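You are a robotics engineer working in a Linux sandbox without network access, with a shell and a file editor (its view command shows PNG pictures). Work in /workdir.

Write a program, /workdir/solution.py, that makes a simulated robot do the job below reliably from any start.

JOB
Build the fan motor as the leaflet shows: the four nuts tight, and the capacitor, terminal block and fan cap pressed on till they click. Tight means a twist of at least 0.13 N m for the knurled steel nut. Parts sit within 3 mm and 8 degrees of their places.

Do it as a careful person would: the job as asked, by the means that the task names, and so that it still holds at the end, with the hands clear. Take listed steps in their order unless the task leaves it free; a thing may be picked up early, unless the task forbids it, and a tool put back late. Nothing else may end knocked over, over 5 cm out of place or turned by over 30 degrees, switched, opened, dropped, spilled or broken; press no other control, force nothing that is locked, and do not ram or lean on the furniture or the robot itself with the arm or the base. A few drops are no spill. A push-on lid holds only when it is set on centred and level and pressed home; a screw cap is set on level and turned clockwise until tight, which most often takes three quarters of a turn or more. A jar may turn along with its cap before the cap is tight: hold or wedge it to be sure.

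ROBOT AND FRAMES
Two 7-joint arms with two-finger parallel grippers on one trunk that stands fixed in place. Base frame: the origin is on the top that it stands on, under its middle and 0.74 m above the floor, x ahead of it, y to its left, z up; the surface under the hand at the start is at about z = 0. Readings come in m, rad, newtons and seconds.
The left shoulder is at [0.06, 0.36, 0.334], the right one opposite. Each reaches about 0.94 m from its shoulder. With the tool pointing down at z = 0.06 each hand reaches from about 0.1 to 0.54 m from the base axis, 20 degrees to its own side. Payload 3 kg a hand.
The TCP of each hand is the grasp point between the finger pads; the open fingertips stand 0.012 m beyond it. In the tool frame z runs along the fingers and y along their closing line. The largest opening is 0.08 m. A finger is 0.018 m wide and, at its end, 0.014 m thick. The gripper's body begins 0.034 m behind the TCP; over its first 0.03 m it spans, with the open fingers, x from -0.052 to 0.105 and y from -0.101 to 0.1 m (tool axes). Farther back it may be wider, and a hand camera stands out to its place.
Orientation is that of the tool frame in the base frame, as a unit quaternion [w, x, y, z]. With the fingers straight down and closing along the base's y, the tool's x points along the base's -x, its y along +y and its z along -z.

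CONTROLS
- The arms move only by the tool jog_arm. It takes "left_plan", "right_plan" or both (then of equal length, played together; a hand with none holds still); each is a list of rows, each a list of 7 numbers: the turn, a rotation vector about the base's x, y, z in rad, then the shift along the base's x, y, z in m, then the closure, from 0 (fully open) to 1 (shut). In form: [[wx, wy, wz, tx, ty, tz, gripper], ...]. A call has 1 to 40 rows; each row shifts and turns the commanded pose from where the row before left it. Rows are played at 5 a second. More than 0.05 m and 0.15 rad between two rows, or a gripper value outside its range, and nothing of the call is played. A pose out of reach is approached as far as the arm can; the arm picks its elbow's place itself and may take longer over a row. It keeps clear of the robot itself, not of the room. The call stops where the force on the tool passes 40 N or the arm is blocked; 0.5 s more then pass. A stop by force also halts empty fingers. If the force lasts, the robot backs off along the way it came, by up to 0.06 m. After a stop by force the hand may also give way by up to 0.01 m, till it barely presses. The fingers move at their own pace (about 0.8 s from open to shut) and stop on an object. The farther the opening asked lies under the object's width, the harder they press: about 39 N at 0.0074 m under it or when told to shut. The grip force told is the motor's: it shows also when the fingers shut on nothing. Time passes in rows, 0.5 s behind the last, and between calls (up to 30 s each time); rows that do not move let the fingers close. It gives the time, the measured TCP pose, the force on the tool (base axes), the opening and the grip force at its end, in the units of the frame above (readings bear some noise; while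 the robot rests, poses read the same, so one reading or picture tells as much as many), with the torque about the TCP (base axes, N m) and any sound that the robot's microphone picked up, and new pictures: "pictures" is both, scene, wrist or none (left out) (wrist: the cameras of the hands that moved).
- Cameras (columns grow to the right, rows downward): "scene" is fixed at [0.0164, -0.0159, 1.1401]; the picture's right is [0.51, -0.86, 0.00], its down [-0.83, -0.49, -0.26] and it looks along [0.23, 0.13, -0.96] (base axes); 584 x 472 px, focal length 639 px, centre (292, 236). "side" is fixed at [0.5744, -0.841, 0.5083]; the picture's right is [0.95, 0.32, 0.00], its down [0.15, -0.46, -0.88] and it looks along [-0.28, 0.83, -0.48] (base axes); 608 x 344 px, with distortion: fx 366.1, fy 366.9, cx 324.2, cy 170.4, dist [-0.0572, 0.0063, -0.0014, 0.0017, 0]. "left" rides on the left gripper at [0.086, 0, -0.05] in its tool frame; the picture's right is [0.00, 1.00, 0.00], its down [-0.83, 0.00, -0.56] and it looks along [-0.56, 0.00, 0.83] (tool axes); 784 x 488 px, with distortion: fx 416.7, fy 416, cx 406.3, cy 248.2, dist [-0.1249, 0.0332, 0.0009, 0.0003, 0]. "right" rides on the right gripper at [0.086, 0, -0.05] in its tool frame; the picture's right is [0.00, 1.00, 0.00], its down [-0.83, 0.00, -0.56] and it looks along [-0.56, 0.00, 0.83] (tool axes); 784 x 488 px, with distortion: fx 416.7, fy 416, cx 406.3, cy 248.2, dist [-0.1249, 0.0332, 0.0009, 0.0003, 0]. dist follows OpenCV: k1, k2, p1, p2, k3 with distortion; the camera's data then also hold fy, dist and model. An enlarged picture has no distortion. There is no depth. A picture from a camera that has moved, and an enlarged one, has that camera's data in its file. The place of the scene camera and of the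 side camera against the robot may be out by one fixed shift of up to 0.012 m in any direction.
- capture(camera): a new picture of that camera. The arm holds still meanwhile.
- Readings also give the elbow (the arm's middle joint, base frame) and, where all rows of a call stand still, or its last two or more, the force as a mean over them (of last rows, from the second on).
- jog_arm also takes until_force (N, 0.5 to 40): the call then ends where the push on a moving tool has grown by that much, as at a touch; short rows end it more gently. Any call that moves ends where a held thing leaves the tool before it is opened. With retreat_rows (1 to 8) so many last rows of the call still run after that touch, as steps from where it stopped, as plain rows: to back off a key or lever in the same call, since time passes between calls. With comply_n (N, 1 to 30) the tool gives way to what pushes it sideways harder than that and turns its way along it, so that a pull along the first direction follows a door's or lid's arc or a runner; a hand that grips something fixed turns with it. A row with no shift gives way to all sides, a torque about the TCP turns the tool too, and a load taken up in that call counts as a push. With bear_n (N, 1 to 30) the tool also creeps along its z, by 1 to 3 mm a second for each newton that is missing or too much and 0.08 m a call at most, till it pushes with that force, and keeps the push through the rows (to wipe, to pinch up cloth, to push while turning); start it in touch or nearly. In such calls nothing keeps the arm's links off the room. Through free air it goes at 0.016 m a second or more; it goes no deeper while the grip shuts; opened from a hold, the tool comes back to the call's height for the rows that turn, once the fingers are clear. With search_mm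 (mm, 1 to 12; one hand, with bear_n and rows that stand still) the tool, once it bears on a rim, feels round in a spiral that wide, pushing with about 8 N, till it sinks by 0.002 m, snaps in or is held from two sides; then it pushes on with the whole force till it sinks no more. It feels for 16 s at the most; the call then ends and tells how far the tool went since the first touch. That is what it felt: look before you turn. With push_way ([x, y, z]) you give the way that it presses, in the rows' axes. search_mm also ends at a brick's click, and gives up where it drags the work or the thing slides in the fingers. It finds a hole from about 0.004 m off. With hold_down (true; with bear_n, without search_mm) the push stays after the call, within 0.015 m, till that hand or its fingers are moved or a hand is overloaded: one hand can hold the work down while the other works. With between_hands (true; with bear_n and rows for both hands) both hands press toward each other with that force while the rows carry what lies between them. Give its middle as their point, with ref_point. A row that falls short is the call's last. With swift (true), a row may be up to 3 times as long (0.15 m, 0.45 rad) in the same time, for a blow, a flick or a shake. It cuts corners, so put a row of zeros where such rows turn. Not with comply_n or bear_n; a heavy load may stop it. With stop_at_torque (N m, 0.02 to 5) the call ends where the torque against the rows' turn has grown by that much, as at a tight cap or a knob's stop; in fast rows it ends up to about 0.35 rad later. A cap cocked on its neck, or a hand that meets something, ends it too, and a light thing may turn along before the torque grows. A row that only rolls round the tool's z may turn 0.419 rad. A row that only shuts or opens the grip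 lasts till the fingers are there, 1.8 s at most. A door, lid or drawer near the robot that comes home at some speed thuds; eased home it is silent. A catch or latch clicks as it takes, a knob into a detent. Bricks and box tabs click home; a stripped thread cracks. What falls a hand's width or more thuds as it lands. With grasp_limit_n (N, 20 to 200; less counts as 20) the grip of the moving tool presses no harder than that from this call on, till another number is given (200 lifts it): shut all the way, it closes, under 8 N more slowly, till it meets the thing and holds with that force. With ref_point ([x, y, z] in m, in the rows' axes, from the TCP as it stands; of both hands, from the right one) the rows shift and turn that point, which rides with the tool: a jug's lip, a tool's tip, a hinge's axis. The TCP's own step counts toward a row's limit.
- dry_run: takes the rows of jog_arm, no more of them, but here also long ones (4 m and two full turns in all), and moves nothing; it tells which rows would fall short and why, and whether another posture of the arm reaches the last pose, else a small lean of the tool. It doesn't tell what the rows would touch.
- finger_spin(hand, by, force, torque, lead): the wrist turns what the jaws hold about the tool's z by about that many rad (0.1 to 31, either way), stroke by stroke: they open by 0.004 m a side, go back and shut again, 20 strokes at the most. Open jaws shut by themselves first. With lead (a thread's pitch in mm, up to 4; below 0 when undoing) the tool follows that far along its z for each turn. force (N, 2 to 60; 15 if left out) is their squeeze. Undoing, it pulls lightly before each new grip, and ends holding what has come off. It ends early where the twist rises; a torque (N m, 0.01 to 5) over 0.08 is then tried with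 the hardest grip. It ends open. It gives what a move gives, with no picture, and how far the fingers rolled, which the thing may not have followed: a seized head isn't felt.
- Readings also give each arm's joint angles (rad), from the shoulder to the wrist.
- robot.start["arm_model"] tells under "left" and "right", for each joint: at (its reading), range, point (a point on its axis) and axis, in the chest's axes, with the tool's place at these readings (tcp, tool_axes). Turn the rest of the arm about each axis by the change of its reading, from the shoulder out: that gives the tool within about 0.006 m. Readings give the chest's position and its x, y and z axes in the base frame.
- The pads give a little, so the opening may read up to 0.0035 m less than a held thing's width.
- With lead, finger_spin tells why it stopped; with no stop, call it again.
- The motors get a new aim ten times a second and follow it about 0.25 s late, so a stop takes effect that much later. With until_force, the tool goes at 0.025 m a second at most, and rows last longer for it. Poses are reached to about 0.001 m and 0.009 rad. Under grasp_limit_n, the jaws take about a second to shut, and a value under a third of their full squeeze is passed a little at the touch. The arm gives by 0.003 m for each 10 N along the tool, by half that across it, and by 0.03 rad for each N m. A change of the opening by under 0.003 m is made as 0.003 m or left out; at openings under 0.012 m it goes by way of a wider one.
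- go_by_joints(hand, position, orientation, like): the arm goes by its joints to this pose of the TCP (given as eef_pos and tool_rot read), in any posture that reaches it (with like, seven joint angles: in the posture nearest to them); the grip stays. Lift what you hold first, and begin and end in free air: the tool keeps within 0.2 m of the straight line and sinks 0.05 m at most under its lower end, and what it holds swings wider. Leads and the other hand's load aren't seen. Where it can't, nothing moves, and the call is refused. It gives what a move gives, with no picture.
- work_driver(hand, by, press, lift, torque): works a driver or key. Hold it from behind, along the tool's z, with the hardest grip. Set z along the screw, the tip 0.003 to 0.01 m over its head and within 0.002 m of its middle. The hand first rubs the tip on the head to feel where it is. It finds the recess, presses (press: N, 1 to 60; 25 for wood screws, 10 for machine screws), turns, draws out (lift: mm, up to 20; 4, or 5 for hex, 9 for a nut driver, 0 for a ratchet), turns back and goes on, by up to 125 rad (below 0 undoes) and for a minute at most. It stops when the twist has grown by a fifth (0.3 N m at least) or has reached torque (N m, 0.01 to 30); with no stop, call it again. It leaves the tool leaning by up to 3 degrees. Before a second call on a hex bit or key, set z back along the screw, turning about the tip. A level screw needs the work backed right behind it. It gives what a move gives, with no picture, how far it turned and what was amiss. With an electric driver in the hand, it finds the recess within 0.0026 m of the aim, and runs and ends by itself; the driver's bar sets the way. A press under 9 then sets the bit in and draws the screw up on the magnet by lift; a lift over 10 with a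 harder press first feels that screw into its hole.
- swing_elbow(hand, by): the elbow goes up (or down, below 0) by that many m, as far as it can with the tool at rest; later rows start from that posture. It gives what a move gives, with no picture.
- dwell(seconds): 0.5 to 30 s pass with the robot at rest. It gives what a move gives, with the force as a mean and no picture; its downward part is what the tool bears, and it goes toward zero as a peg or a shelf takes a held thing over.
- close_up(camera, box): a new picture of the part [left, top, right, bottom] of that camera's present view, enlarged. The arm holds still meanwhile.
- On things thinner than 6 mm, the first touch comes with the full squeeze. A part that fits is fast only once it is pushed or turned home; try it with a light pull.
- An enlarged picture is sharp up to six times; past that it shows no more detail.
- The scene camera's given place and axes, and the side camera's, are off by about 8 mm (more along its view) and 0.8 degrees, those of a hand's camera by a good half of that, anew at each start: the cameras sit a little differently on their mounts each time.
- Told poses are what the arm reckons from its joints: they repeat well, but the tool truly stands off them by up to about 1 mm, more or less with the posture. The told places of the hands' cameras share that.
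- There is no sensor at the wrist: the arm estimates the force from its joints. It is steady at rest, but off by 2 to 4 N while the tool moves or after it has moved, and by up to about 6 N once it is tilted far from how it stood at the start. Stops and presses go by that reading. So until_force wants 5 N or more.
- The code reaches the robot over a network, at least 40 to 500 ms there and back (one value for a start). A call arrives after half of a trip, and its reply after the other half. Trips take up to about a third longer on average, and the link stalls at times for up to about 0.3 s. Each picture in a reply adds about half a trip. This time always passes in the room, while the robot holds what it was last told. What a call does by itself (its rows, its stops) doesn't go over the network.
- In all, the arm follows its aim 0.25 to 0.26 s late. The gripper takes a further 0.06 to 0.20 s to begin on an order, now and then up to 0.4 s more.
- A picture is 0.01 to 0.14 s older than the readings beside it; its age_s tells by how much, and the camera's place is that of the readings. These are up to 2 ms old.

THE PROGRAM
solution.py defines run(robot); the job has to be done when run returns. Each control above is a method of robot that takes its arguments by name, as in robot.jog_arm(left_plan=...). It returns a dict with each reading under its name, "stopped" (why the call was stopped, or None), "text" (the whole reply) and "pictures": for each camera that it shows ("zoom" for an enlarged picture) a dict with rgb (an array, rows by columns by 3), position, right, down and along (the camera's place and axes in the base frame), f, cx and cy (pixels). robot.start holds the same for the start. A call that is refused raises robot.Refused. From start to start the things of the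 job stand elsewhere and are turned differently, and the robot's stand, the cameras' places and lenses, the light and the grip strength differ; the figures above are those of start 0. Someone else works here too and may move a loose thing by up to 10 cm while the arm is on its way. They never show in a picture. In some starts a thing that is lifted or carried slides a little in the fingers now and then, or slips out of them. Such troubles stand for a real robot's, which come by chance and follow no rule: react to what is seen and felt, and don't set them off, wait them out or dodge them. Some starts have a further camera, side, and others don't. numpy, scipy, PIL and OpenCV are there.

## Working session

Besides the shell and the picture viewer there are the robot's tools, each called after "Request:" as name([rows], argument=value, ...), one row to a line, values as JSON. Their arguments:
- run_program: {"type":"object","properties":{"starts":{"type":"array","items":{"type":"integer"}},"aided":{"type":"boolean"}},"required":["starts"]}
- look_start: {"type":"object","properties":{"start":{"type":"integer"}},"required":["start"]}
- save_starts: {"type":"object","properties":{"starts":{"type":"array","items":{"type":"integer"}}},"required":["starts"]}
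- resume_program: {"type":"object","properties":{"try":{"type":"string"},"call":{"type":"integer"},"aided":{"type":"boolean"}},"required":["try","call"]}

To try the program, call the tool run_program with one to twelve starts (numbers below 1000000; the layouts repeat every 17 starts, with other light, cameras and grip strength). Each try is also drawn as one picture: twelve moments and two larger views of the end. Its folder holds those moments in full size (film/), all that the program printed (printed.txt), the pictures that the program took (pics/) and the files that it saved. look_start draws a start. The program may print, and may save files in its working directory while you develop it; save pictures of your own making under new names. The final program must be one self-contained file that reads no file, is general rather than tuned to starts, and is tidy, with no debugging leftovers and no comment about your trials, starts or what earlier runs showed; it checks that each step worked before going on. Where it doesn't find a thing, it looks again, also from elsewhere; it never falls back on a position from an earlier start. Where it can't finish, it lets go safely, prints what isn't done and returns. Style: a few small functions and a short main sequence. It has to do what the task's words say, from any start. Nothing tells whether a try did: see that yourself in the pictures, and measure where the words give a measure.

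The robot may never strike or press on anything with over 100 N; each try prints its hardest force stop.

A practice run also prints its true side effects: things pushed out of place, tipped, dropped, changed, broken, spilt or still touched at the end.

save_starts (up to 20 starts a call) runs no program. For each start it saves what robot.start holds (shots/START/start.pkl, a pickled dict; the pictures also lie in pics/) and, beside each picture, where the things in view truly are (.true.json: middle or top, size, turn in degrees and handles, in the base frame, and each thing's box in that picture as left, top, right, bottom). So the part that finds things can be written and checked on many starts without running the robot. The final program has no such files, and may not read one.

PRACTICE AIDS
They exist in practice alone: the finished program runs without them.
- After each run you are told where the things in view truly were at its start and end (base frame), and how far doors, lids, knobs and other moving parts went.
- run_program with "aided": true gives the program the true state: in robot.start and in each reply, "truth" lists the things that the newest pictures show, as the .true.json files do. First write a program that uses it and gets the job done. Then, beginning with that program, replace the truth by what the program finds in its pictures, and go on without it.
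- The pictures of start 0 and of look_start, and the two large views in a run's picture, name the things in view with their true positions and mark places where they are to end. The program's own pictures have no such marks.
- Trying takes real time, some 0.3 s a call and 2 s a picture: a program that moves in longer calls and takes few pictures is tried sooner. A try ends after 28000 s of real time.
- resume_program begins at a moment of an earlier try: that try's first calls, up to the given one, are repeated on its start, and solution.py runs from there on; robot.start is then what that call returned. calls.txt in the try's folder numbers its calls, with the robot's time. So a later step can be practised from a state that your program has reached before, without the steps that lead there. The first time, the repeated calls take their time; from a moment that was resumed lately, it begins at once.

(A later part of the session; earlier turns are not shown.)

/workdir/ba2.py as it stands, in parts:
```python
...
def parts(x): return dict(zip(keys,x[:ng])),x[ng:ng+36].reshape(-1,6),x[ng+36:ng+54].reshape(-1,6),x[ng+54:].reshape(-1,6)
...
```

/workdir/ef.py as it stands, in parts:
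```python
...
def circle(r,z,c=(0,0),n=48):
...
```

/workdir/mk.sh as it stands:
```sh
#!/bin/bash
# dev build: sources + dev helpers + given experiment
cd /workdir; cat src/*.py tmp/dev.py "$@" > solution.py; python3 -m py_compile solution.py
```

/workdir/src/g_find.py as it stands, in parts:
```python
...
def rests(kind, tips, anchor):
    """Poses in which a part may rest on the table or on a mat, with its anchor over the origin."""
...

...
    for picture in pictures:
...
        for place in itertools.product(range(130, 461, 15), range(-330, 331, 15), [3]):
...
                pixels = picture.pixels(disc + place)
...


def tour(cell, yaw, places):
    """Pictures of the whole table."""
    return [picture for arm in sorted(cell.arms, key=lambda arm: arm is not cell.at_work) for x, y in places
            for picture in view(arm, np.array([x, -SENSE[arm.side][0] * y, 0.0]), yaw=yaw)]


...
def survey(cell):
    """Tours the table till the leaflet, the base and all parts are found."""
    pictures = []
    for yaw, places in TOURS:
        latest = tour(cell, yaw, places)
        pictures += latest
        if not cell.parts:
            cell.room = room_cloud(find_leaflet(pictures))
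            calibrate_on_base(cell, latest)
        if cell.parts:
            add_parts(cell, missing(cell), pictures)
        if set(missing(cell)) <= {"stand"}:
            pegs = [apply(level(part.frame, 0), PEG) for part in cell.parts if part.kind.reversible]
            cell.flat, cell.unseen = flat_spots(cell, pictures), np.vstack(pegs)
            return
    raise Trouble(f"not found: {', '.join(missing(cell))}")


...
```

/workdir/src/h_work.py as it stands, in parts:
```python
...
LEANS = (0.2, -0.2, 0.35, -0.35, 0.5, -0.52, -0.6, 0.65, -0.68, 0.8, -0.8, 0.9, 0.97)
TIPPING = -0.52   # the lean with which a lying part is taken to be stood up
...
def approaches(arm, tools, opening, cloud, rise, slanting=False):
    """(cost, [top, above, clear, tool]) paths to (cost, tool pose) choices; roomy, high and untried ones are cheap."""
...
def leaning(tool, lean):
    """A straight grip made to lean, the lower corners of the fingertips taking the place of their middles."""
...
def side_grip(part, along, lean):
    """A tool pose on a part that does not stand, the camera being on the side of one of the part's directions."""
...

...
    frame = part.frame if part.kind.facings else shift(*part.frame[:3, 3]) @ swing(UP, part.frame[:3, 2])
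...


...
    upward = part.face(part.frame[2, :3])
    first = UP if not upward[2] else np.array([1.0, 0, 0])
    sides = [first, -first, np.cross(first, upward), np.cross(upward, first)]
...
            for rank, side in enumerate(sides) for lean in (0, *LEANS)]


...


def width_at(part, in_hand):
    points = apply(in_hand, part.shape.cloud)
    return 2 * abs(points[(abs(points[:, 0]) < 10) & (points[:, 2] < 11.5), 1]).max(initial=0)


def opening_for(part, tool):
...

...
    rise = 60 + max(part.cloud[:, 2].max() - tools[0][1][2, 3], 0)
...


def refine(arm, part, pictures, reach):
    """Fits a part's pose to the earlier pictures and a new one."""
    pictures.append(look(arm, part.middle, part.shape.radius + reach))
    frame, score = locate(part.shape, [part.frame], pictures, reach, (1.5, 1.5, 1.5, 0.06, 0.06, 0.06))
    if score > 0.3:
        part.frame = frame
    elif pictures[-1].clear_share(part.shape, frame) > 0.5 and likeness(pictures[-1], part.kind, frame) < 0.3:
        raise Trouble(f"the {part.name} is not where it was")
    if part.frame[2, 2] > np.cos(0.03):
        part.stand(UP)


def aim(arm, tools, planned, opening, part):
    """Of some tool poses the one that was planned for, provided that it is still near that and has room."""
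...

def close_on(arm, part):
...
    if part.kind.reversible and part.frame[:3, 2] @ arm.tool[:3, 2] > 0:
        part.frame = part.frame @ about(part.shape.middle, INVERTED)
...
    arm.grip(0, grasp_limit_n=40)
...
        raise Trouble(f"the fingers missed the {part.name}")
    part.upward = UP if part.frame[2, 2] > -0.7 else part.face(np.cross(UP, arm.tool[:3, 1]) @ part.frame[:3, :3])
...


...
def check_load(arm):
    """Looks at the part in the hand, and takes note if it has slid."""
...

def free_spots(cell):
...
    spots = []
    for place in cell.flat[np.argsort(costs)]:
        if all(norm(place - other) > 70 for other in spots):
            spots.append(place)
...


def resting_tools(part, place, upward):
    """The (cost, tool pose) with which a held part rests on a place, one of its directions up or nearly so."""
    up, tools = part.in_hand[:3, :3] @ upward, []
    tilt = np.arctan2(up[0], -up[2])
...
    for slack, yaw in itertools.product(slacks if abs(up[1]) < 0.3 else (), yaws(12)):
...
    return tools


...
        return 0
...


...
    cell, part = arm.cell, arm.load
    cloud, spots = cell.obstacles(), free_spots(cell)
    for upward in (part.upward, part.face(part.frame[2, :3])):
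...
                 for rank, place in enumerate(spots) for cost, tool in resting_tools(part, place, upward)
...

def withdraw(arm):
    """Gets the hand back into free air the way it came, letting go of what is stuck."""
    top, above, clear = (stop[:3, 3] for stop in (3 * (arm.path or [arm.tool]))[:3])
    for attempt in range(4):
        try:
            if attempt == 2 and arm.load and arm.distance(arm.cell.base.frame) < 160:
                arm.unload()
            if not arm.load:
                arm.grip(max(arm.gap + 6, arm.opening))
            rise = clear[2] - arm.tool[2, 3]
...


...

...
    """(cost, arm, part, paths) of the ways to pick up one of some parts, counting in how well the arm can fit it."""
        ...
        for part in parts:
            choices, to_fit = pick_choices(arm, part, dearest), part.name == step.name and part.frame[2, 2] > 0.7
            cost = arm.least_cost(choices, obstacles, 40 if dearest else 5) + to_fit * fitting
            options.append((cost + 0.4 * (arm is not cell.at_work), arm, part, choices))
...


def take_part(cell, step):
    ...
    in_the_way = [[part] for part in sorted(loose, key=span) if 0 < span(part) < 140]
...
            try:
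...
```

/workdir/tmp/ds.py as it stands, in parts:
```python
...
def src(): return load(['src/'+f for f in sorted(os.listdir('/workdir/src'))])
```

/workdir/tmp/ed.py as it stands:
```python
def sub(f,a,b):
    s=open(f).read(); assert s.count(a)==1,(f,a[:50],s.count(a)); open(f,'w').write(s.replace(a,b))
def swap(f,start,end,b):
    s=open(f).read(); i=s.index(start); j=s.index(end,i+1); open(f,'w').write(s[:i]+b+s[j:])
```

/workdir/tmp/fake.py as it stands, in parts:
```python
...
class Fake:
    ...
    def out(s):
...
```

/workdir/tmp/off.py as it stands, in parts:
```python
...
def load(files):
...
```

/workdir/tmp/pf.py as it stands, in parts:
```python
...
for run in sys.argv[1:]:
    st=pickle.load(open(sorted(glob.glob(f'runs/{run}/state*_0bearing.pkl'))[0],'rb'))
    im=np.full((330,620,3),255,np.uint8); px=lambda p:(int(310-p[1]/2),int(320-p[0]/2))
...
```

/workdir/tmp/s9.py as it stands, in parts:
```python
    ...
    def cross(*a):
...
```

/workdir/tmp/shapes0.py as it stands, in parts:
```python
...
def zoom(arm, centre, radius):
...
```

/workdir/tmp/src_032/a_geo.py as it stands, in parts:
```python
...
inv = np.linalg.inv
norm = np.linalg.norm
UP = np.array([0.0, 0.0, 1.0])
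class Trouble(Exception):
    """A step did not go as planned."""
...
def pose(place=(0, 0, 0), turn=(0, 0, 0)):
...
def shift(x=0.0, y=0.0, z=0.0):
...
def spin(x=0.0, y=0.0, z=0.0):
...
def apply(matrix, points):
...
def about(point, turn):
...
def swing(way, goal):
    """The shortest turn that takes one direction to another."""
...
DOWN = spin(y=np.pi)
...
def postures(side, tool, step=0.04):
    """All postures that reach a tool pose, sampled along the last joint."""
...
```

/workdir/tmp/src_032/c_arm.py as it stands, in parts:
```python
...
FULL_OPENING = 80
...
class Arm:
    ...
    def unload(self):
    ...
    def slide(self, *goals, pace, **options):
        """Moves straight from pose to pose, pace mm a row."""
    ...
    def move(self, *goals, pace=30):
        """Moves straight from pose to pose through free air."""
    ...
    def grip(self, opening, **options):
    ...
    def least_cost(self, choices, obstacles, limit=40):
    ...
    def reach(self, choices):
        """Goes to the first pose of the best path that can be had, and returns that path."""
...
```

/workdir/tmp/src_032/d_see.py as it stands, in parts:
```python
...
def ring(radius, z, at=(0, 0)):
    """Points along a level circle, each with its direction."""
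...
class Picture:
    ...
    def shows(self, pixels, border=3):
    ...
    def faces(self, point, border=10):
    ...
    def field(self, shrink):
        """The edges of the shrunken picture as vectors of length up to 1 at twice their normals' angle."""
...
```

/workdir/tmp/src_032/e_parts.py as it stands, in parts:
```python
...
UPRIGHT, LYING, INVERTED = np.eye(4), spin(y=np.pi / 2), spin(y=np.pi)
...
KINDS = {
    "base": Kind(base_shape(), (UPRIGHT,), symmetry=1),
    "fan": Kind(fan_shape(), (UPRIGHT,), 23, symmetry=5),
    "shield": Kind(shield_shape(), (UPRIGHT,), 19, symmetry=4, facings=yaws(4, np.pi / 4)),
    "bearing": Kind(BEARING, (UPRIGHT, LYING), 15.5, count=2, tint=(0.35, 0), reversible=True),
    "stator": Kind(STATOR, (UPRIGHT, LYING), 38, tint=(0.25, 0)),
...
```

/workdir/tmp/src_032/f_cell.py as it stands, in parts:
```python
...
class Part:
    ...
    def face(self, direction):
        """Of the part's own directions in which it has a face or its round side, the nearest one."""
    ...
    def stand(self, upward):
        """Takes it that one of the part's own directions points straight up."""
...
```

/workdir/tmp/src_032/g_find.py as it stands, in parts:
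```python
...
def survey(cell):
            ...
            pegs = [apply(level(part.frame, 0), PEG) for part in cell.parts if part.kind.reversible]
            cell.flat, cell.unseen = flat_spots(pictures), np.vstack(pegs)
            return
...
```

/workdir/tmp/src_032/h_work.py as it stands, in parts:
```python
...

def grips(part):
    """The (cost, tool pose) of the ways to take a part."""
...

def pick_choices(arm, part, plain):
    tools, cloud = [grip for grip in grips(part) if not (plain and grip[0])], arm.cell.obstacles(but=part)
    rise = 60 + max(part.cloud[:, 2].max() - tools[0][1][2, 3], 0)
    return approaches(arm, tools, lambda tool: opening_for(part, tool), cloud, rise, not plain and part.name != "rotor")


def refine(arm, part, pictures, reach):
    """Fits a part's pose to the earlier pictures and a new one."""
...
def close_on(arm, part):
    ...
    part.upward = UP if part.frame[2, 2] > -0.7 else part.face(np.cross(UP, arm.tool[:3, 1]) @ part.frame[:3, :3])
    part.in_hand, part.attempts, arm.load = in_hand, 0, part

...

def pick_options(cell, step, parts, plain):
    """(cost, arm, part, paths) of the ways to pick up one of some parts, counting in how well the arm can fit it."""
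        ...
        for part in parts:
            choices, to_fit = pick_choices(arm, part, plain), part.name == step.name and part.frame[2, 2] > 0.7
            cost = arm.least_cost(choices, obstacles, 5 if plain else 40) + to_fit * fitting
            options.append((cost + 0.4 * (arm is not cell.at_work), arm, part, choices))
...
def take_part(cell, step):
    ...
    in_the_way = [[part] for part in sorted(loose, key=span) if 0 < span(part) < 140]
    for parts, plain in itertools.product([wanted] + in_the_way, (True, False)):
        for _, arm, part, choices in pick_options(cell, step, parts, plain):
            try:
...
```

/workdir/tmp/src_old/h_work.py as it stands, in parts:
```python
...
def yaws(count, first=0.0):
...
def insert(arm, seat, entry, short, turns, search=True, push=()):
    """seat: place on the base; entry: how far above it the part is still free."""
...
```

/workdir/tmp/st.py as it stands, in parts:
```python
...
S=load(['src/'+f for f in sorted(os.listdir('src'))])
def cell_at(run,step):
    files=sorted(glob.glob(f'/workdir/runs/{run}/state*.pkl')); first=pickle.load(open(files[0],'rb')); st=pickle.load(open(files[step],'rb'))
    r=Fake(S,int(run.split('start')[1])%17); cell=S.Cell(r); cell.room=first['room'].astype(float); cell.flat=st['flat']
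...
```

```bash
cd /workdir && diff -rq src tmp/src_032; cat > tmp/e33.py <<'EOF'
import sys; sys.path.insert(0,'tmp')
from ed import *
G,H='src/g_find.py','src/h_work.py'
swap(G,'def flat_spots(','def tour(','''def flat_spots(cell, pictures):
    """Places in front of the robot round which some picture shows no edge but those of the loose parts."""
    disc, spots = np.vstack([ring(radius, 0)[:, :3] for radius in range(2, 40, 3)]), set()
    for picture in pictures:
        loose = cKDTree(picture.pixels(np.vstack([part.cloud for part in cell.parts if part.kind.grip])))
        for place in itertools.product(range(130, 461, 15), range(-330, 331, 15), [3]):
            if place not in spots and picture.faces(place, 50) and picture.shows(picture.pixels(disc + place)).all():
                pixels = picture.pixels(disc + place)
                columns, rows = (pixels[loose.query(pixels, distance_upper_bound=13)[0] > 12] / 2).astype(int).T
                if len(rows) > len(disc) / 2 and norm(picture.field(2)[rows, columns], axis=1).max() < 0.7:
                    spots.add(place)
    return np.reshape(sorted(spots), (-1, 3))


''')
sub(G,'flat_spots(pictures), np','flat_spots(cell, pictures), np')
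swap(H,'def grips(part)','def width_at(','''def upright_grips(part):
    frame = part.frame if part.kind.facings else shift(*part.frame[:3, 3]) @ swing(UP, part.frame[:3, 2])
    facings = [(0, facing) for facing in part.kind.facings or yaws(32)]
    facings += [(6, facing) for facing in yaws(2, np.pi / 2) if part.name == "block"]
    tools = [(cost, frame @ shift(z=part.kind.grip) @ facing @ DOWN) for cost, facing in facings]
    return tools + [(cost + 2.5 + 2 * abs(lean), leaning(tool, lean)) for cost, tool in tools for lean in LEANS]


def tipping_grips(part):
    upward = part.face(part.frame[2, :3])
    first = UP if not upward[2] else np.array([1.0, 0, 0])
    sides = [first, -first, np.cross(first, upward), np.cross(upward, first)]
    good = 4 if upward[2] else 1 + part.kind.reversible
    return [(0 if lean == TIPPING and rank < good else 6 + 2 * abs(lean) + (rank > 1), side_grip(part, side, lean))
            for rank, side in enumerate(sides) for lean in (0, *LEANS)]


def grips(part, dearest=np.inf):
    """The (cost, tool pose) of the ways to take a part; in the dearest ones the fingers have to turn it."""
    upright = part.frame[2, 2] > 0.7
    tools = upright_grips(part) if upright else tipping_grips(part)
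    skews = (0.45, -0.45) if part.name == "block" or not upright else ()
    tools += [(cost + 10, about(part.middle, spin(z=skew)) @ tool) for cost, tool in tools for skew in skews]
    return [(cost, tool) for cost, tool in tools if cost <= dearest]


''')
swap(H,'def pick_choices(','def refine(','''def pick_choices(arm, part, dearest):
    tools, cloud = grips(part, dearest), arm.cell.obstacles(but=part)
    rise = 60 + max(part.cloud[:, 2].max() - tools[0][1][2, 3], 0)
    return approaches(arm, tools, lambda tool: opening_for(part, tool), cloud, rise, dearest and part.name != "rotor")


''')
swap(H,'def close_on(','    part.upward = UP if','''def close_on(arm, part):
    """Grips a part; the fingers centre it and, unless it jams, turn it square to their pads."""
    if part.kind.reversible and part.frame[:3, 2] @ arm.tool[:3, 2] > 0:
        part.frame = part.frame @ about(part.shape.middle, INVERTED)
    askew = shift(y=-apply(inv(arm.tool), part.middle)[1]) @ inv(arm.tool) @ part.frame
    square = about(apply(askew, part.shape.middle), swing(askew[:3, :3] @ part.face(askew[1, :3]), (0, 1, 0))) @ askew
    arm.grip(0, grasp_limit_n=40)
    holds = [in_hand for in_hand in (square, askew) if abs(arm.gap + 1 - width_at(part, in_hand)) < 4]
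    if not holds:
        raise Trouble(f"the fingers missed the {part.name}")
''')
sub(H,'part.in_hand, part.attempts, arm.load = in_hand, 0, part','part.in_hand, part.attempts, arm.load = holds[0], 0, part')
swap(H,'def free_spots(','def withdraw(','''def free_spots(cell):
    """A few flat places with room round them, near the middle of the table and not too near the robot."""
    room, near = cKDTree(cell.obstacles()).query(cell.flat)[0], np.maximum(210 - cell.flat[:, 0], 0)
    costs = norm(cell.flat - [250, -40, 3], axis=1) / 120 - np.minimum(room, 110) / 40 + near / 30
    spots = []
    for place in cell.flat[np.argsort(costs)]:
        if all(norm(place - other) > 70 for other in spots):
            spots.append(place)
    return spots[:5]


def resting_tools(part, place, upward):
    """The (cost, tool pose) with which a held part rests on a place, one of its directions up or nearly so."""
    up, tools = part.in_hand[:3, :3] @ upward, []
    tilt = np.arctan2(up[0], -up[2])
    slacks = (0, 0.1, 0.2) if part.shape.height < 50 and abs(tilt) > 0.5 else (0,)
    for slack, yaw in itertools.product(slacks if abs(up[1]) < 0.3 else (), yaws(12)):
        tool = shift(*place[:2]) @ yaw @ spin(y=np.sign(tilt) * slack - tilt) @ spin(x=np.pi)
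        lowest = apply(tool @ part.in_hand, part.shape.cloud)[:, 2].min()
        tools.append((50 * slack / part.shape.radius if part.shape.height > 25 else 2 * slack, shift(z=-lowest) @ tool))
    return tools


def next_grip_cost(cell, part, tool, upward, cloud):
    """How hard it is to take a part with a good grip, once it has been set down from a tool pose."""
    if upward[2] and not part.kind.facings:
        return 0
    resting, obstacles = Part(part.name, shift(z=1) @ tool @ part.in_hand), cKDTree(cloud)
    resting.stand(upward)
    tools = grips(resting, 0)
    return min(15, *[arm.least_cost(approaches(arm, tools, lambda _: 45, cloud, 60), obstacles) for arm in cell.arms])


def set_down_choices(arm):
    """The direction of the load that is to be up, and paths to free spots: stood up if the hand can tilt that far."""
    cell, part = arm.cell, arm.load
    cloud, spots = cell.obstacles(), free_spots(cell)
    for upward in (part.upward, part.face(part.frame[2, :3])):
        tools = [(cost + rank / 2 + next_grip_cost(cell, part, tool, upward, cloud), tool)
                 for rank, place in enumerate(spots) for cost, tool in resting_tools(part, place, upward)
                 if len(postures(arm.side, tool, 0.06))]
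        tools += [(20, part.frame @ inv(part.in_hand))] * (upward is not part.upward)
        choices = approaches(arm, tools, lambda tool: arm.gap + 16, cloud, 50)
        if arm.least_cost(choices, cKDTree(cloud)) < np.inf:
            break
    return upward, choices


def set_down(arm):
    """Puts the load on a free spot, or else back where it was."""
    part, (upward, choices) = arm.load, set_down_choices(arm)
    top, above, _, planned = arm.reach(choices)
    arm.move(above)
    check_load(arm)
    tools = [tool for _, tool in resting_tools(part, planned[:3, 3], upward)] + [part.frame @ inv(part.in_hand)]
    tool = aim(arm, tools, planned, arm.gap, part)
    arm.move(shift(z=12) @ tool, pace=15)
    arm.slide(shift(z=-2) @ tool, pace=1, until_force=6)
    arm.unload().stand(upward)
    arm.grip(arm.gap + 16)
    arm.move(above, pace=10)
    arm.opening = FULL_OPENING
    arm.move(top)


''')
sub(H,'tools.append((50 * slack / part.shape.radius if part.shape.height > 25 else 2 * slack, shift(z=-lowest) @ tool))','tools.append((slack * part.shape.height ** 2 / 100, shift(z=-lowest) @ tool))')
sub(H,'def pick_options(cell, step, parts, plain):','def pick_options(cell, step, parts, dearest):')
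sub(H,'pick_choices(arm, part, plain), part','pick_choices(arm, part, dearest), part')
sub(H,'5 if plain else 40','40 if dearest else 5')
sub(H,'''    for parts, plain in itertools.product([wanted] + in_the_way, (True, False)):
        for _, arm, part, choices in pick_options(cell, step, parts, plain):''','''    for parts, dearest in itertools.product([wanted] + in_the_way, (0, 9.9, np.inf)):
        for _, arm, part, choices in pick_options(cell, step, parts, dearest):''')
EOF
python3 tmp/e33.py && ./mk.sh && cat > tmp/s3.py <<'EOF'
from st import *
import time
r,cell=cell_at('032_start62',13)
cell.parts=[p for p in cell.parts if p.built]; name=sys.argv[1]
tree=S.cKDTree(cell.obstacles()); rnd=np.random.default_rng(1); out=[]; t0=time.time()
while time.time()-t0<400 and len(out)<60:
    x,y=rnd.uniform(30,200),rnd.uniform(-420,0)
    if tree.query([x,y,8])[0]<22 or np.hypot(x,y)<58 or np.hypot(x-np.clip(x,-5,52),y+360)<92: continue
    k=S.KINDS[name]; fr=S.rests(k,[k.tips[0]],k.shape.middle); p=S.Part(name,S.shift(x,y,-3)@fr[0]); p.frame=S.about(p.middle,S.spin(z=rnd.uniform(0,7)))@p.frame
    lev=3
    for l,d in enumerate((0,9.9,np.inf)):
        if any(arm.least_cost(S.pick_choices(arm,p,d),tree,40 if d else 5)<99 for arm in cell.arms[::-1]): lev=l; break
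    out.append(lev)
    if lev>1: print(name,round(x),round(y),lev,flush=True)
print(name,np.bincount(out),time.time()-t0)
EOF
export OMP_NUM_THREADS=1; timeout 560 python3 tmp/s3.py block > /tmp/a.txt 2>&1 & timeout 560 python3 tmp/s3.py capacitor > /tmp/b.txt 2>&1; wait; cat /tmp/a.txt /tmp/b.txt | tr '\n' ';'
```

```text
block 94 -243 2;block 97 -25 3;block 152 -304 3;block [17 40  1  2] 27.52089023590088;capacitor 97 -25 3;capacitor 152 -304 3;capacitor [18 40  0  2] 25.93972682952881;
```

```bash
cd /workdir && grep -B9 -A1 "stands proud" runs/032_start5[12]/log.txt | grep -v "check_base" | cut -c22-200; grep -B6 "missed the fan" runs/032_start56/log.txt | cut -c1-220;  grep -B12 "does not go in" runs/032_start61/log.txt | cut -c1-250
```

```text
txt-[278 500s cpu96 w1114]   see check_load bearing fit 0.92 like 0.75 clear 0.84 [354.07 109.21 125.89   3.76  12.4  100.53] d [ 0.13  0.06 -0.07] ERR[ 0.1 -0.8  0.4]t1
txt-[278 500s cpu96 w1114]   held bearing gap 20.4 [  -0.74   -0.16  -15.59   -0.49    1.06 -874.52] change [ 0.   -0.03  0.    0.    0.    0.  ]
txt-[280 506s cpu97 w1131]    > jog_arm {'until_force': 7} stopped in row 23 (right hand): 
txt-[280 506s cpu97 w1131]      at [355.3 110.5  99.1] [-0.7 -0.7  2.1] [-0.01, 0.01, -0.03] gap 20.4
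txt-[280 506s cpu97 w1131]   lowered [0.37 0.16 1.15] [-0.7 -0.7  2.1] [ 0.95  0.4   0.06  2.2  -0.03  0.55  0.04] ''
txt-[281 508s cpu97 w1134]   let go 24.4 [-0.4 -0.3  1.9] ''
txt-[283 509s cpu97 w1138]   proud bearing 6.06 fit 0.96 like 0.83 clear 0.91 [-0.1   0.31  5.01 69.28 10.61 -0.  ] ERR[ 0.6 -0.4 -4.6]t4
txt:[283 509s cpu97 w1138] TROUBLE the bearing stands proud in run build advance inspect
txt-[287 514s cpu97 w1145] MEND bearing

txt-[293 699s cpu125 w1488]   see check_load bearing fit 0.97 like 0.86 clear 0.84 [ 286.21   83.99  126.94   -1.2    -4.21 1974.03] d [ 0.59 -0.13  0.47] ERR[ 0.2 -0.   0.4]t0
txt-[293 699s cpu125 w1488]   held bearing gap 20.1 [   0.17    0.51  -15.58    1.     -1.89 -973.92] change [ 0. -0.  0. -0.  0.  0.]
txt-[295 707s cpu126 w1503]    > jog_arm {'until_force': 7} stopped in row 22 (right hand): 
txt-[295 707s cpu126 w1503]      at [285.7  85.  101.1] [ 0.5 -0.8  2.3] [-0.14, 0.01, 0.19] gap 20.1
txt-[295 707s cpu126 w1503]   lowered [-0.06  0.32  2.69] [ 0.5 -0.8  2.3] [ 1.08  0.28  0.02  2.4  -0.03  0.46 -1.82] ''
txt-[296 709s cpu126 w1509]   let go 23.9 [ 0.6 -0.6  1.9] ''
txt-[298 711s cpu126 w1517]   proud bearing 6.19 fit 0.95 like 0.87 clear 0.88 [ -0.04   0.09   4.94 -47.99 -68.36  -0.  ] ERR[ 0.5  0.2 -4.2]t5
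txt:[298 711s cpu126 w1518] TROUBLE the bearing stands proud in run build advance inspect
txt-[302 718s cpu126 w1527] MEND bearing
[546 1343s cpu145 w2704]   let go 27.5 [-0.6 -0.6  0.9] 'snap'
[549 1348s cpu145 w2708] STEP 15 fan
[552 1355s cpu145 w2714] PICK right fan [ 363.65 -465.05    8.12] top [ 362.3  -463.78  210.  ] tool [ 363.5  -464.92   23.12  610.74 3070.38  -10.88] slant [0. 0. 0.] [-0.14 -0.54 -0.23  2.94 -0.2   0.72  0.2 ]
[553 1355s cpu145 w2715]   see recognise fan fit 0 like 0.82 clear 1.0 [ 363.2  -464.99    0.94   -3.53   -4.88  201.81] ERR[ 0.2 -1.   0.9]t0 [1.77]
[555 1357s cpu146 w2719]   see refine fan fit 0.75 like 0.82 clear 1.0 [ 363.41 -465.1    -0.51   -6.46   -7.5   201.83] d [ 0.19 -0.09 -1.45] ERR[ 0.3 -1.1 -0.5]t0
[557 1362s cpu146 w2723]   see refine fan fit 0.88 like 0.68 clear 0.97 [ 363.04 -464.87    0.07    8.96   -8.83  200.78] d [-0.37  0.11  0.59] ERR[-0.  -1.   0.1]t1
[558 1364s cpu146 w2725] TROUBLE the fingers missed the fan in take_part pick close_on
[592 1321s cpu193 w2686]   held capacitor gap 23.4 [   -2.32    -0.68   -51.5     74.51   -45.48 -2480.22] change [-1.78  0.05  1.75 -3.79 21.07  0.04]
[593 1321s cpu194 w2689]   see check_base base fit 0.66 like 0.18 clear 0.29 [  350.63    43.57    -0.85    -0.32     2.46 -1568.53] d [ 0.07 -0.01 -0.85] ERR[ 0.7  1.5 -0.9]t0
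[594 1324s cpu194 w2694]    > jog_arm {'until_force': 7} stopped in row 4 (left hand): 
[594 1324s cpu194 w2694]      at [373.6 -22.9  80.6] [-2.3 -0.1  0. ] [-0.1, -0.18, -0.01] gap 23.4
[595 1325s cpu194 w2696]      at [374.3 -22.8  80.7] [-4.2  1.7  7.7] [-0.09, -0.08, -0.05] gap 23.4
[596 1342s cpu194 w2732]    > jog_arm {'bear_n': 10, 'search_mm': 3} the left tool went since the first touch: [0.0005, -0.002, -0.0032]
[596 1342s cpu194 w2732]      at [374.6 -25.   77.4] [1.4 0.8 8.1] [-0.31, -0.02, -0.06] gap 23.4
[597 1343s cpu194 w2735]    > jog_arm {'until_force': 7} stopped in row 3 (left hand): 
[597 1343s cpu194 w2735]      at [373.8 -24.5  77.5] [-0.9 -1.2  3. ] [-0.18, -0.05, -0.07] gap 23.4
[598 1344s cpu194 w2738]      at [373.8 -24.6  77.5] [-2.6  0.8  9.6] [-0.09, -0.03, -0.1] gap 23.4
[599 1361s cpu194 w2773]    > jog_arm {'bear_n': 10, 'search_mm': 3} the left tool went since the first touch: [0.0008, 0.0031, -0.0015]
[599 1361s cpu194 w2773]      at [374.4 -21.4  75.9] [-5.7  1.6 10.2] [-0.04, -0.01, -0.01] gap 23.4
[599 1361s cpu194 w2773] TROUBLE the capacitor does not go in in advance install lower
```

```bash
cd /workdir && cat > tmp/e34.py <<'EOF'
import sys; sys.path.insert(0,'tmp')
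from ed import *
G,H='src/g_find.py','src/h_work.py'
swap(H,'def grips(part, dearest','def width_at(','''def grips(part, plain=False):
    """The (cost, tool pose) of the ways to take a part; the plain ones cost nothing."""
    tools = upright_grips(part) if part.frame[2, 2] > 0.7 else tipping_grips(part)
    return [(cost, tool) for cost, tool in tools if not (plain and cost)]


''')
swap(H,'def pick_choices(','def refine(','''def pick_choices(arm, part, plain):
    tools, cloud = grips(part, plain), arm.cell.obstacles(but=part)
    rise = 60 + max(part.cloud[:, 2].max() - tools[0][1][2, 3], 0)
    return approaches(arm, tools, lambda tool: opening_for(part, tool), cloud, rise, not plain and part.name != "rotor")


''')
swap(H,'def close_on(','    part.upward = UP if','''def close_on(arm, part):
    """Grips a part; the fingers centre it and turn it square to their pads."""
    if part.kind.reversible and part.frame[:3, 2] @ arm.tool[:3, 2] > 0:
        part.frame = part.frame @ about(part.shape.middle, INVERTED)
    in_hand = inv(arm.tool) @ part.frame
    across, middle = in_hand[:3, :3] @ part.face(in_hand[1, :3]), apply(in_hand, part.shape.middle)
    in_hand = shift(y=-middle[1]) @ about(middle, swing(across, (0, 1, 0))) @ in_hand
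    arm.grip(0, grasp_limit_n=40)
    if abs(arm.gap + 1 - width_at(part, in_hand)) > 4:
        raise Trouble(f"the fingers missed the {part.name}")
''')
sub(H,'= holds[0], 0, part','= in_hand, 0, part')
sub(H,'grips(resting, 0)','grips(resting, plain=True)')
sub(H,'def pick_options(cell, step, parts, dearest):','def pick_options(cell, step, parts, plain):')
sub(H,'pick_choices(arm, part, dearest), part','pick_choices(arm, part, plain), part')
sub(H,'40 if dearest else 5','5 if plain else 40')
sub(H,'''    for parts, dearest in itertools.product([wanted] + in_the_way, (0, 9.9, np.inf)):
        for _, arm, part, choices in pick_options(cell, step, parts, dearest):''','''    for parts, plain in itertools.product([wanted] + in_the_way, (True, False)):
        for _, arm, part, choices in pick_options(cell, step, parts, plain):''')
EOF
python3 tmp/e34.py && ./mk.sh; cat tmp/ds.py; ls runs/032_start57/pics | head -8; ls tmp/*.py | tr '\n' ' '; grep -n "missed\|gripped fan" runs/032_start56/log.txt | cut -c1-120; sed -n '556,560p' runs/032_start56/calls.txt | cut -c1-200
```

```text
"""events of logged runs with their pictures"""
import sys,os,re,glob,json; sys.path.insert(0,'/workdir/tmp')
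from off import *
def nums(s): return np.array(s.split(),float)
def events(S,d):
    closes=[int(l.split()[0]) for l in open(d+'/calls.txt') if 'close_up' in l]; pics=sorted(glob.glob(d+'/pics/*zoom.png'),key=lambda f:int(os.path.basename(f).split('_')[0])); assert len(closes)==len(pics),(len(closes),len(pics))
    pic=dict(zip(closes,pics)); refused=0; st=None; side=None; gap=80; held=None
    for l in open(d+'/log.txt'):
        m=re.match(r'\[(\d+) ',l)
        if not m: continue
        n=int(m[1])
        if 'REFUSED' in l: refused+=1
        if ' STEP ' in l: st=pickle.load(open(glob.glob(d+f'/state{n:03d}_*.pkl')[0],'rb')); step=l.split('STEP')[1].split()
        m=re.search(r'(PICK|INSTALL|SET) (left|right)',l)
        if m: side=m[2]; k=0; held=None; gap=80
        m=re.search(r'held \w+ gap ([\d.]+)',l)
        if m: gap=float(m[1])
        m=re.search(r'see (\w+) (\w+) fit ([\d.-]+) like ([\d.-]+) clear ([\d.]+) \[([^]]*)\]',l)
        if m and st and side and n-refused in pic:
            v=nums(m[6]); frame=S.pose(v[:3],v[3:]/1000); e=re.search(r'ERR\[([^]]*)\]t(\S+)',l)
            truth=S.apply(frame,S.KINDS[m[2]].shape.middle)-nums(e[1]) if e else None
            if m[1]=='check_load': held=(m[2],frame)
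            if m[1]=='check_base': k+=1
            yield types.SimpleNamespace(run=d[-2:],n=n,who=m[1],name=m[2],fit=float(m[3]),like=float(m[4]),frame=frame,truth=truth,tilt=e and e[2],file=pic[n-refused],st=st,side=side,gap=gap,held=held,k=k,step=step)
def picture(S,e,screens=()):
    data=json.load(open(e.file[:-3]+'json')); data['rgb']=cv2.imread(e.file)[...,::-1]; told,err,_=e.st['arms'][e.side]
    tool=S.camera_pose(data)@S.inv(told); sc=[(tool,S.fingers(e.gap))]+list(screens)
    if e.held: sc.append((e.held[1],S.KINDS[e.held[0]].shape.solids))
    p=S.Picture(data,types.SimpleNamespace(side=e.side,mount_error=err),sc); p.raw=data['rgb']; return p
def src(): return load(['src/'+f for f in sorted(os.listdir('/workdir/src'))])
000_left.json
000_left.png
000_right.json
000_right.png
000_scene.json
000_scene.png
000_side.json
000_side.png
tmp/dev.py tmp/ds.py tmp/e31.py tmp/e33.py tmp/e34.py tmp/ed.py tmp/f.py tmp/fake.py tmp/g.py tmp/g10.py tmp/g2.py tmp/g3.py tmp/g4.py tmp/g5.py tmp/g6.py tmp/g7.py tmp/g8.py tmp/g9.py tmp/lay.py tmp/m1.py tmp/m2.py tmp/m3.py tmp/m4.py tmp/m5.py tmp/m6.py tmp/mm.py tmp/off.py tmp/pa.py tmp/pb.py tmp/pc.py tmp/pd.py tmp/pe.py tmp/pf.py tmp/pg.py tmp/probe.py tmp/s1.py tmp/s10.py tmp/s11.py tmp/s2.py tmp/s3.py tmp/s4.py tmp/s5.py tmp/s6.py tmp/s7.py tmp/s8.py tmp/s9.py tmp/selfgap.py tmp/shapes0.py tmp/spins.py tmp/st.py tmp/t.py tmp/vb.py tmp/vr.py tmp/vr2.py tmp/vr3.py tmp/vr4.py tmp/vr5.py tmp/vr6.py tmp/x1.py tmp/x10.py tmp/x11.py tmp/x2.py tmp/x3.py tmp/x31.py tmp/x4.py tmp/x5.py tmp/x6.py tmp/x7.py tmp/x8.py tmp/x9.py 406:[558 1364s cpu146 w2725] TROUBLE the fingers missed the fan in take_part pick close_on
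411:[569 1385s cpu146 w2745]   gripped fan 20.4 want 22.0 N 37.3 [-0.9 -0.9  2.6]
556 1361.6 s jog_arm
557 1362.0 s close_up
558 1363.9 s jog_arm
559 1365.6 s jog_arm
560 1369.1 s jog_arm
```

```bash
cd /workdir && cat > tmp/pf2.py <<'EOF'
from ds import *
import time
S=src(); tiles=[]
for run in sys.argv[1:]:
    d=f'/workdir/runs/{run}'; st=pickle.load(open(sorted(glob.glob(d+'/state*_0bearing.pkl'))[0],'rb'))
    files=sorted(glob.glob(d+'/pics/*zoom.png'),key=lambda f:int(os.path.basename(f).split('_')[0]))[:8]
    pics=[picture(S,types.SimpleNamespace(file=f,st=st,side='left' if i<4 else 'right',gap=80,held=None)) for i,f in enumerate(files)]
    cell=types.SimpleNamespace(parts=[S.Part(n,f) for n,f,b in st['parts']]); t=time.time(); flat=S.flat_spots(cell,pics); print(len(flat),time.time()-t)
    pickle.dump(flat,open(d+'/flat2.pkl','wb'))
    im=np.full((330,620,3),255,np.uint8); px=lambda p:(int(310-p[1]/2),int(320-p[0]/2))
    for p in st['room'][st['room'][:,2]<120]: cv2.circle(im,px(p),1,(200,200,200),-1)
    for p in flat: cv2.circle(im,px(p),2,(0,160,0),-1)
    for n,f,b in st['parts']: cv2.putText(im,n[:4],px(f[:3,3]),0,0.35,(0,0,255)); cv2.circle(im,px(f[:3,3]),3,(0,0,255),-1)
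    cell.flat=flat; cell.obstacles=lambda:np.vstack([st['room']]+[p.cloud for p in cell.parts])
    for i,p in enumerate(S.free_spots(cell)): cv2.circle(im,px(p),9-i,(255,0,0),1)
    cell.parts=[p for p in cell.parts if p.name in('base','stand','fan','cap','capacitor')]
    for i,p in enumerate(S.free_spots(cell)): cv2.drawMarker(im,px(p),(255,0,255),1,16-2*i,1)
    cv2.putText(im,run,(5,12),0,0.45,(0,0,0)); tiles.append(im)
cv2.imwrite('/workdir/tmp/pf.png',np.vstack([np.hstack(tiles[i:i+2]) for i in range(0,len(tiles),2)]))
EOF
OMP_NUM_THREADS=1 python3 tmp/pf2.py 032_start55 032_start57 032_start59 032_start62 032_start52 032_start58
```

```text
214 0.8089470863342285
276 0.7507834434509277
346 0.7397308349609375
215 0.758718729019165
249 0.7645852565765381
344 0.7124438285827637
```

View /workdir/tmp/pf.png

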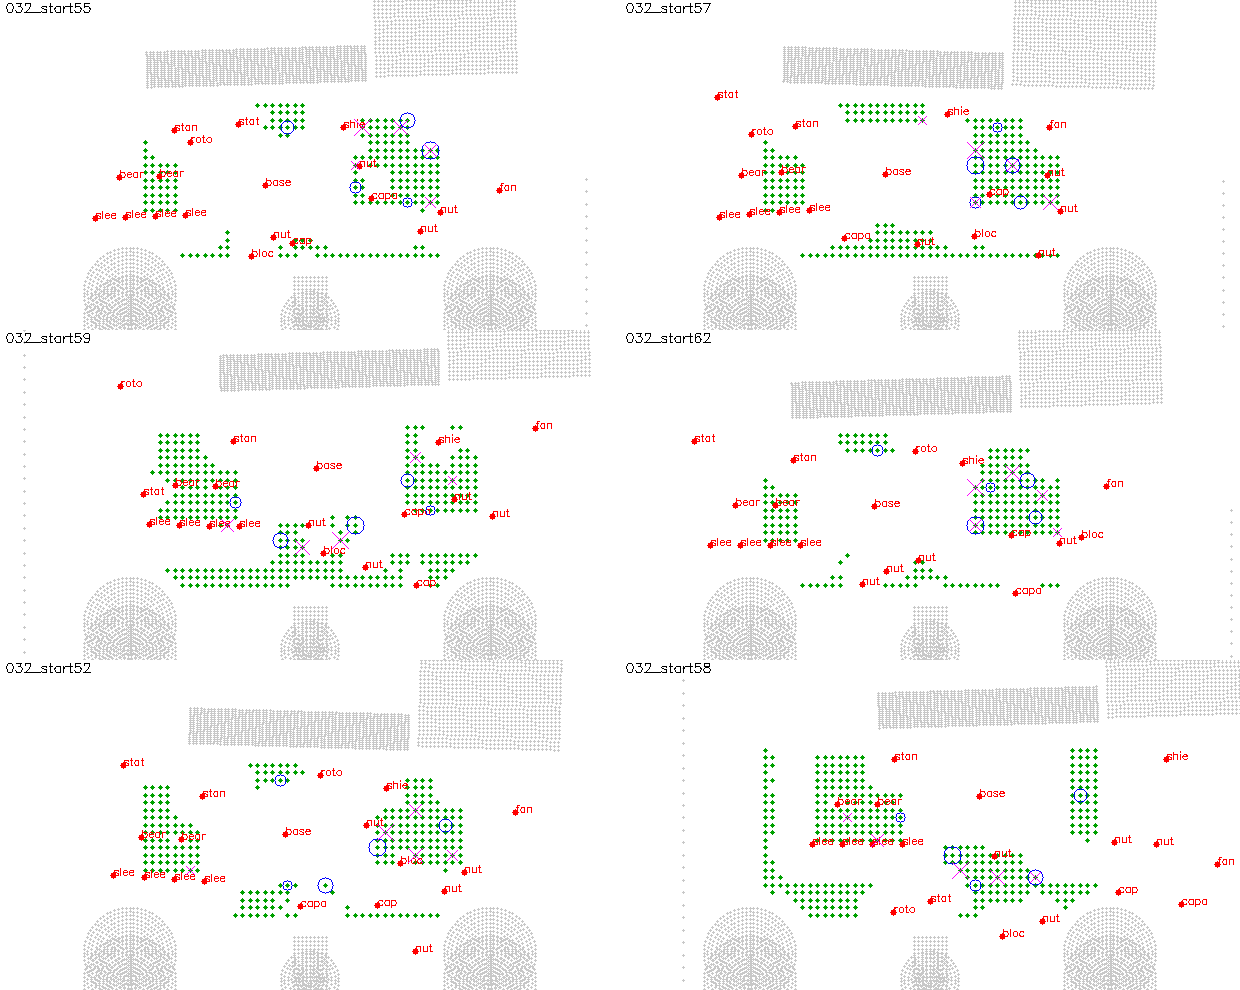

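```bash
cd /workdir && python3 - <<'EOF'
import sys; sys.path.insert(0,'tmp')
from ed import *
H='src/h_work.py'
swap(H,'def free_spots(','def resting_tools(','''def free_spots(cell, radius):
    """A few flat places with room round them, near the middle of the table and not too near the robot."""
    room, near = cKDTree(cell.obstacles()).query(cell.flat)[0], np.maximum(210 - cell.flat[:, 0], 0)
    costs = norm(cell.flat - [250, -40, 3], axis=1) / 120 - np.minimum(room, 110) / 40 + near / 30
    spots = []
    for k in np.argsort(costs):
        if room[k] > radius + 10 and all(norm(cell.flat[k] - other) > 70 for other in spots):
            spots.append(cell.flat[k])
    return spots[:5]


''')
sub(H,'cell.obstacles(), free_spots(cell)','cell.obstacles(), free_spots(cell, part.shape.radius)')
import pickle
for run,l in (('55',4),('57',6),('59',8),('62',11),('52',1),('58',7)):
    F=pickle.load(open(f'tmp/found{l}.pkl','rb')); F['flat']=pickle.load(open(f'runs/032_start{run}/flat2.pkl','rb')); pickle.dump(F,open(f'tmp/found{l}.pkl','wb'))
EOF
./mk.sh; export OMP_NUM_THREADS=1; (FROM=9 python3 tmp/f.py 4 8 > /tmp/f7.txt 2>&1 &  FROM=9 python3 tmp/f.py 1 11 > /tmp/f10.txt 2>&1; wait); cat /tmp/f7.txt /tmp/f10.txt; for l in 4 8 1 11; do grep "set down\|SET" /tmp/fake$l/log.txt | cut -c1-100 | tr '\n' ' '; echo; done
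```

```text
4 The fan motor is built.
calls 309 cpu 78 | 
   hops 67 78s
8 The fan motor is built.
calls 339 cpu 174 | 
   hops 69 96s
1 The fan motor is built.
calls 371 cpu 112 | 
   hops 86 113s
11 The fan motor is built.
calls 318 cpu 188 | 
   hops 63 76s
[164 0s cpu40 w40] SET left [173 0s cpu44 w44]   set down [ 372.42 -193.6     5.4 ] [0. 1. 0.] [183 0s cpu44 w44] SET left [194 0s cpu61 w61]   set down [ 370.   -115.84    8.64] [-0.  0.  1.] [228 0s cpu63 w63] SET right [237 0s cpu63 w63]   set down [ 232.75 -108.9    22.5 ] [0. 0. 1.] 
[131 0s cpu109 w32] SET left [140 0s cpu111 w33]   set down [254.57 -75.     5.29] [0. 0. 1.] [179 0s cpu116 w38] SET left [187 0s cpu138 w61]   set down [ 385.  -210.     5.4] [0. 1. 0.] [196 0s cpu138 w61] SET left [205 0s cpu157 w80]   set down [214.58 -50.61   8.64] [-0.  0.  1.] [242 0s cpu158 w81] SET left [251 0s cpu160 w82]   set down [205.   19.5  22.5] [-0.  0.  1.] [305 0s cpu170 w93] SET left [314 0s cpu171 w93]   set down [220.   -64.34   5.  ] [ 0. -0.  1.] 
[65 0s cpu28 w28] SET right [73 0s cpu29 w29]   set down [ 323.1 -138.3    4.5] [-0. -0.  1.] [116 0s cpu49 w49] SET left [125 0s cpu50 w50]   set down [ 325.33 -135.56    4.5 ] [-0.  0.  1.] [167 0s cpu64 w64] SET left [178 0s cpu66 w66]   set down [ 325.39 -135.23    5.36] [0. 0. 1.] [221 0s cpu71 w71] SET left [231 0s cpu92 w93]   set down [ 290.63 -142.43    8.64] [-0.  0.  1.] [264 0s cpu96 w96] SET right [275 0s cpu101 w101]   set down [ 296.4  -152.42   10.5 ] [-1.  0.  0.] [289 0s cpu102 w102] SET left [298 0s cpu102 w103]   set down [ 291.75 -144.37   22.5 ] [-0.  0.  1.] 
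[125 0s cpu140 w28] SET right [133 0s cpu142 w29]   set down [324.53 -90.82   4.97] [-0.  0.  1.] [173 0s cpu147 w35] SET right [182 0s cpu167 w55]   set down [321.05 -96.84   9.22] [-0.  0.  1.] [215 0s cpu170 w57] SET left [223 0s cpu174 w62]   set down [325.8  -91.39  10.5 ] [-1. -0.  0.] [233 0s cpu175 w63] SET left [242 0s cpu176 w64]   set down [321.75 -84.37  22.5 ] [-0. -0.  1.] 
```

```bash
cd /workdir && ./mk.sh && cp -r src tmp/src_033
```

```text
(no output)
```

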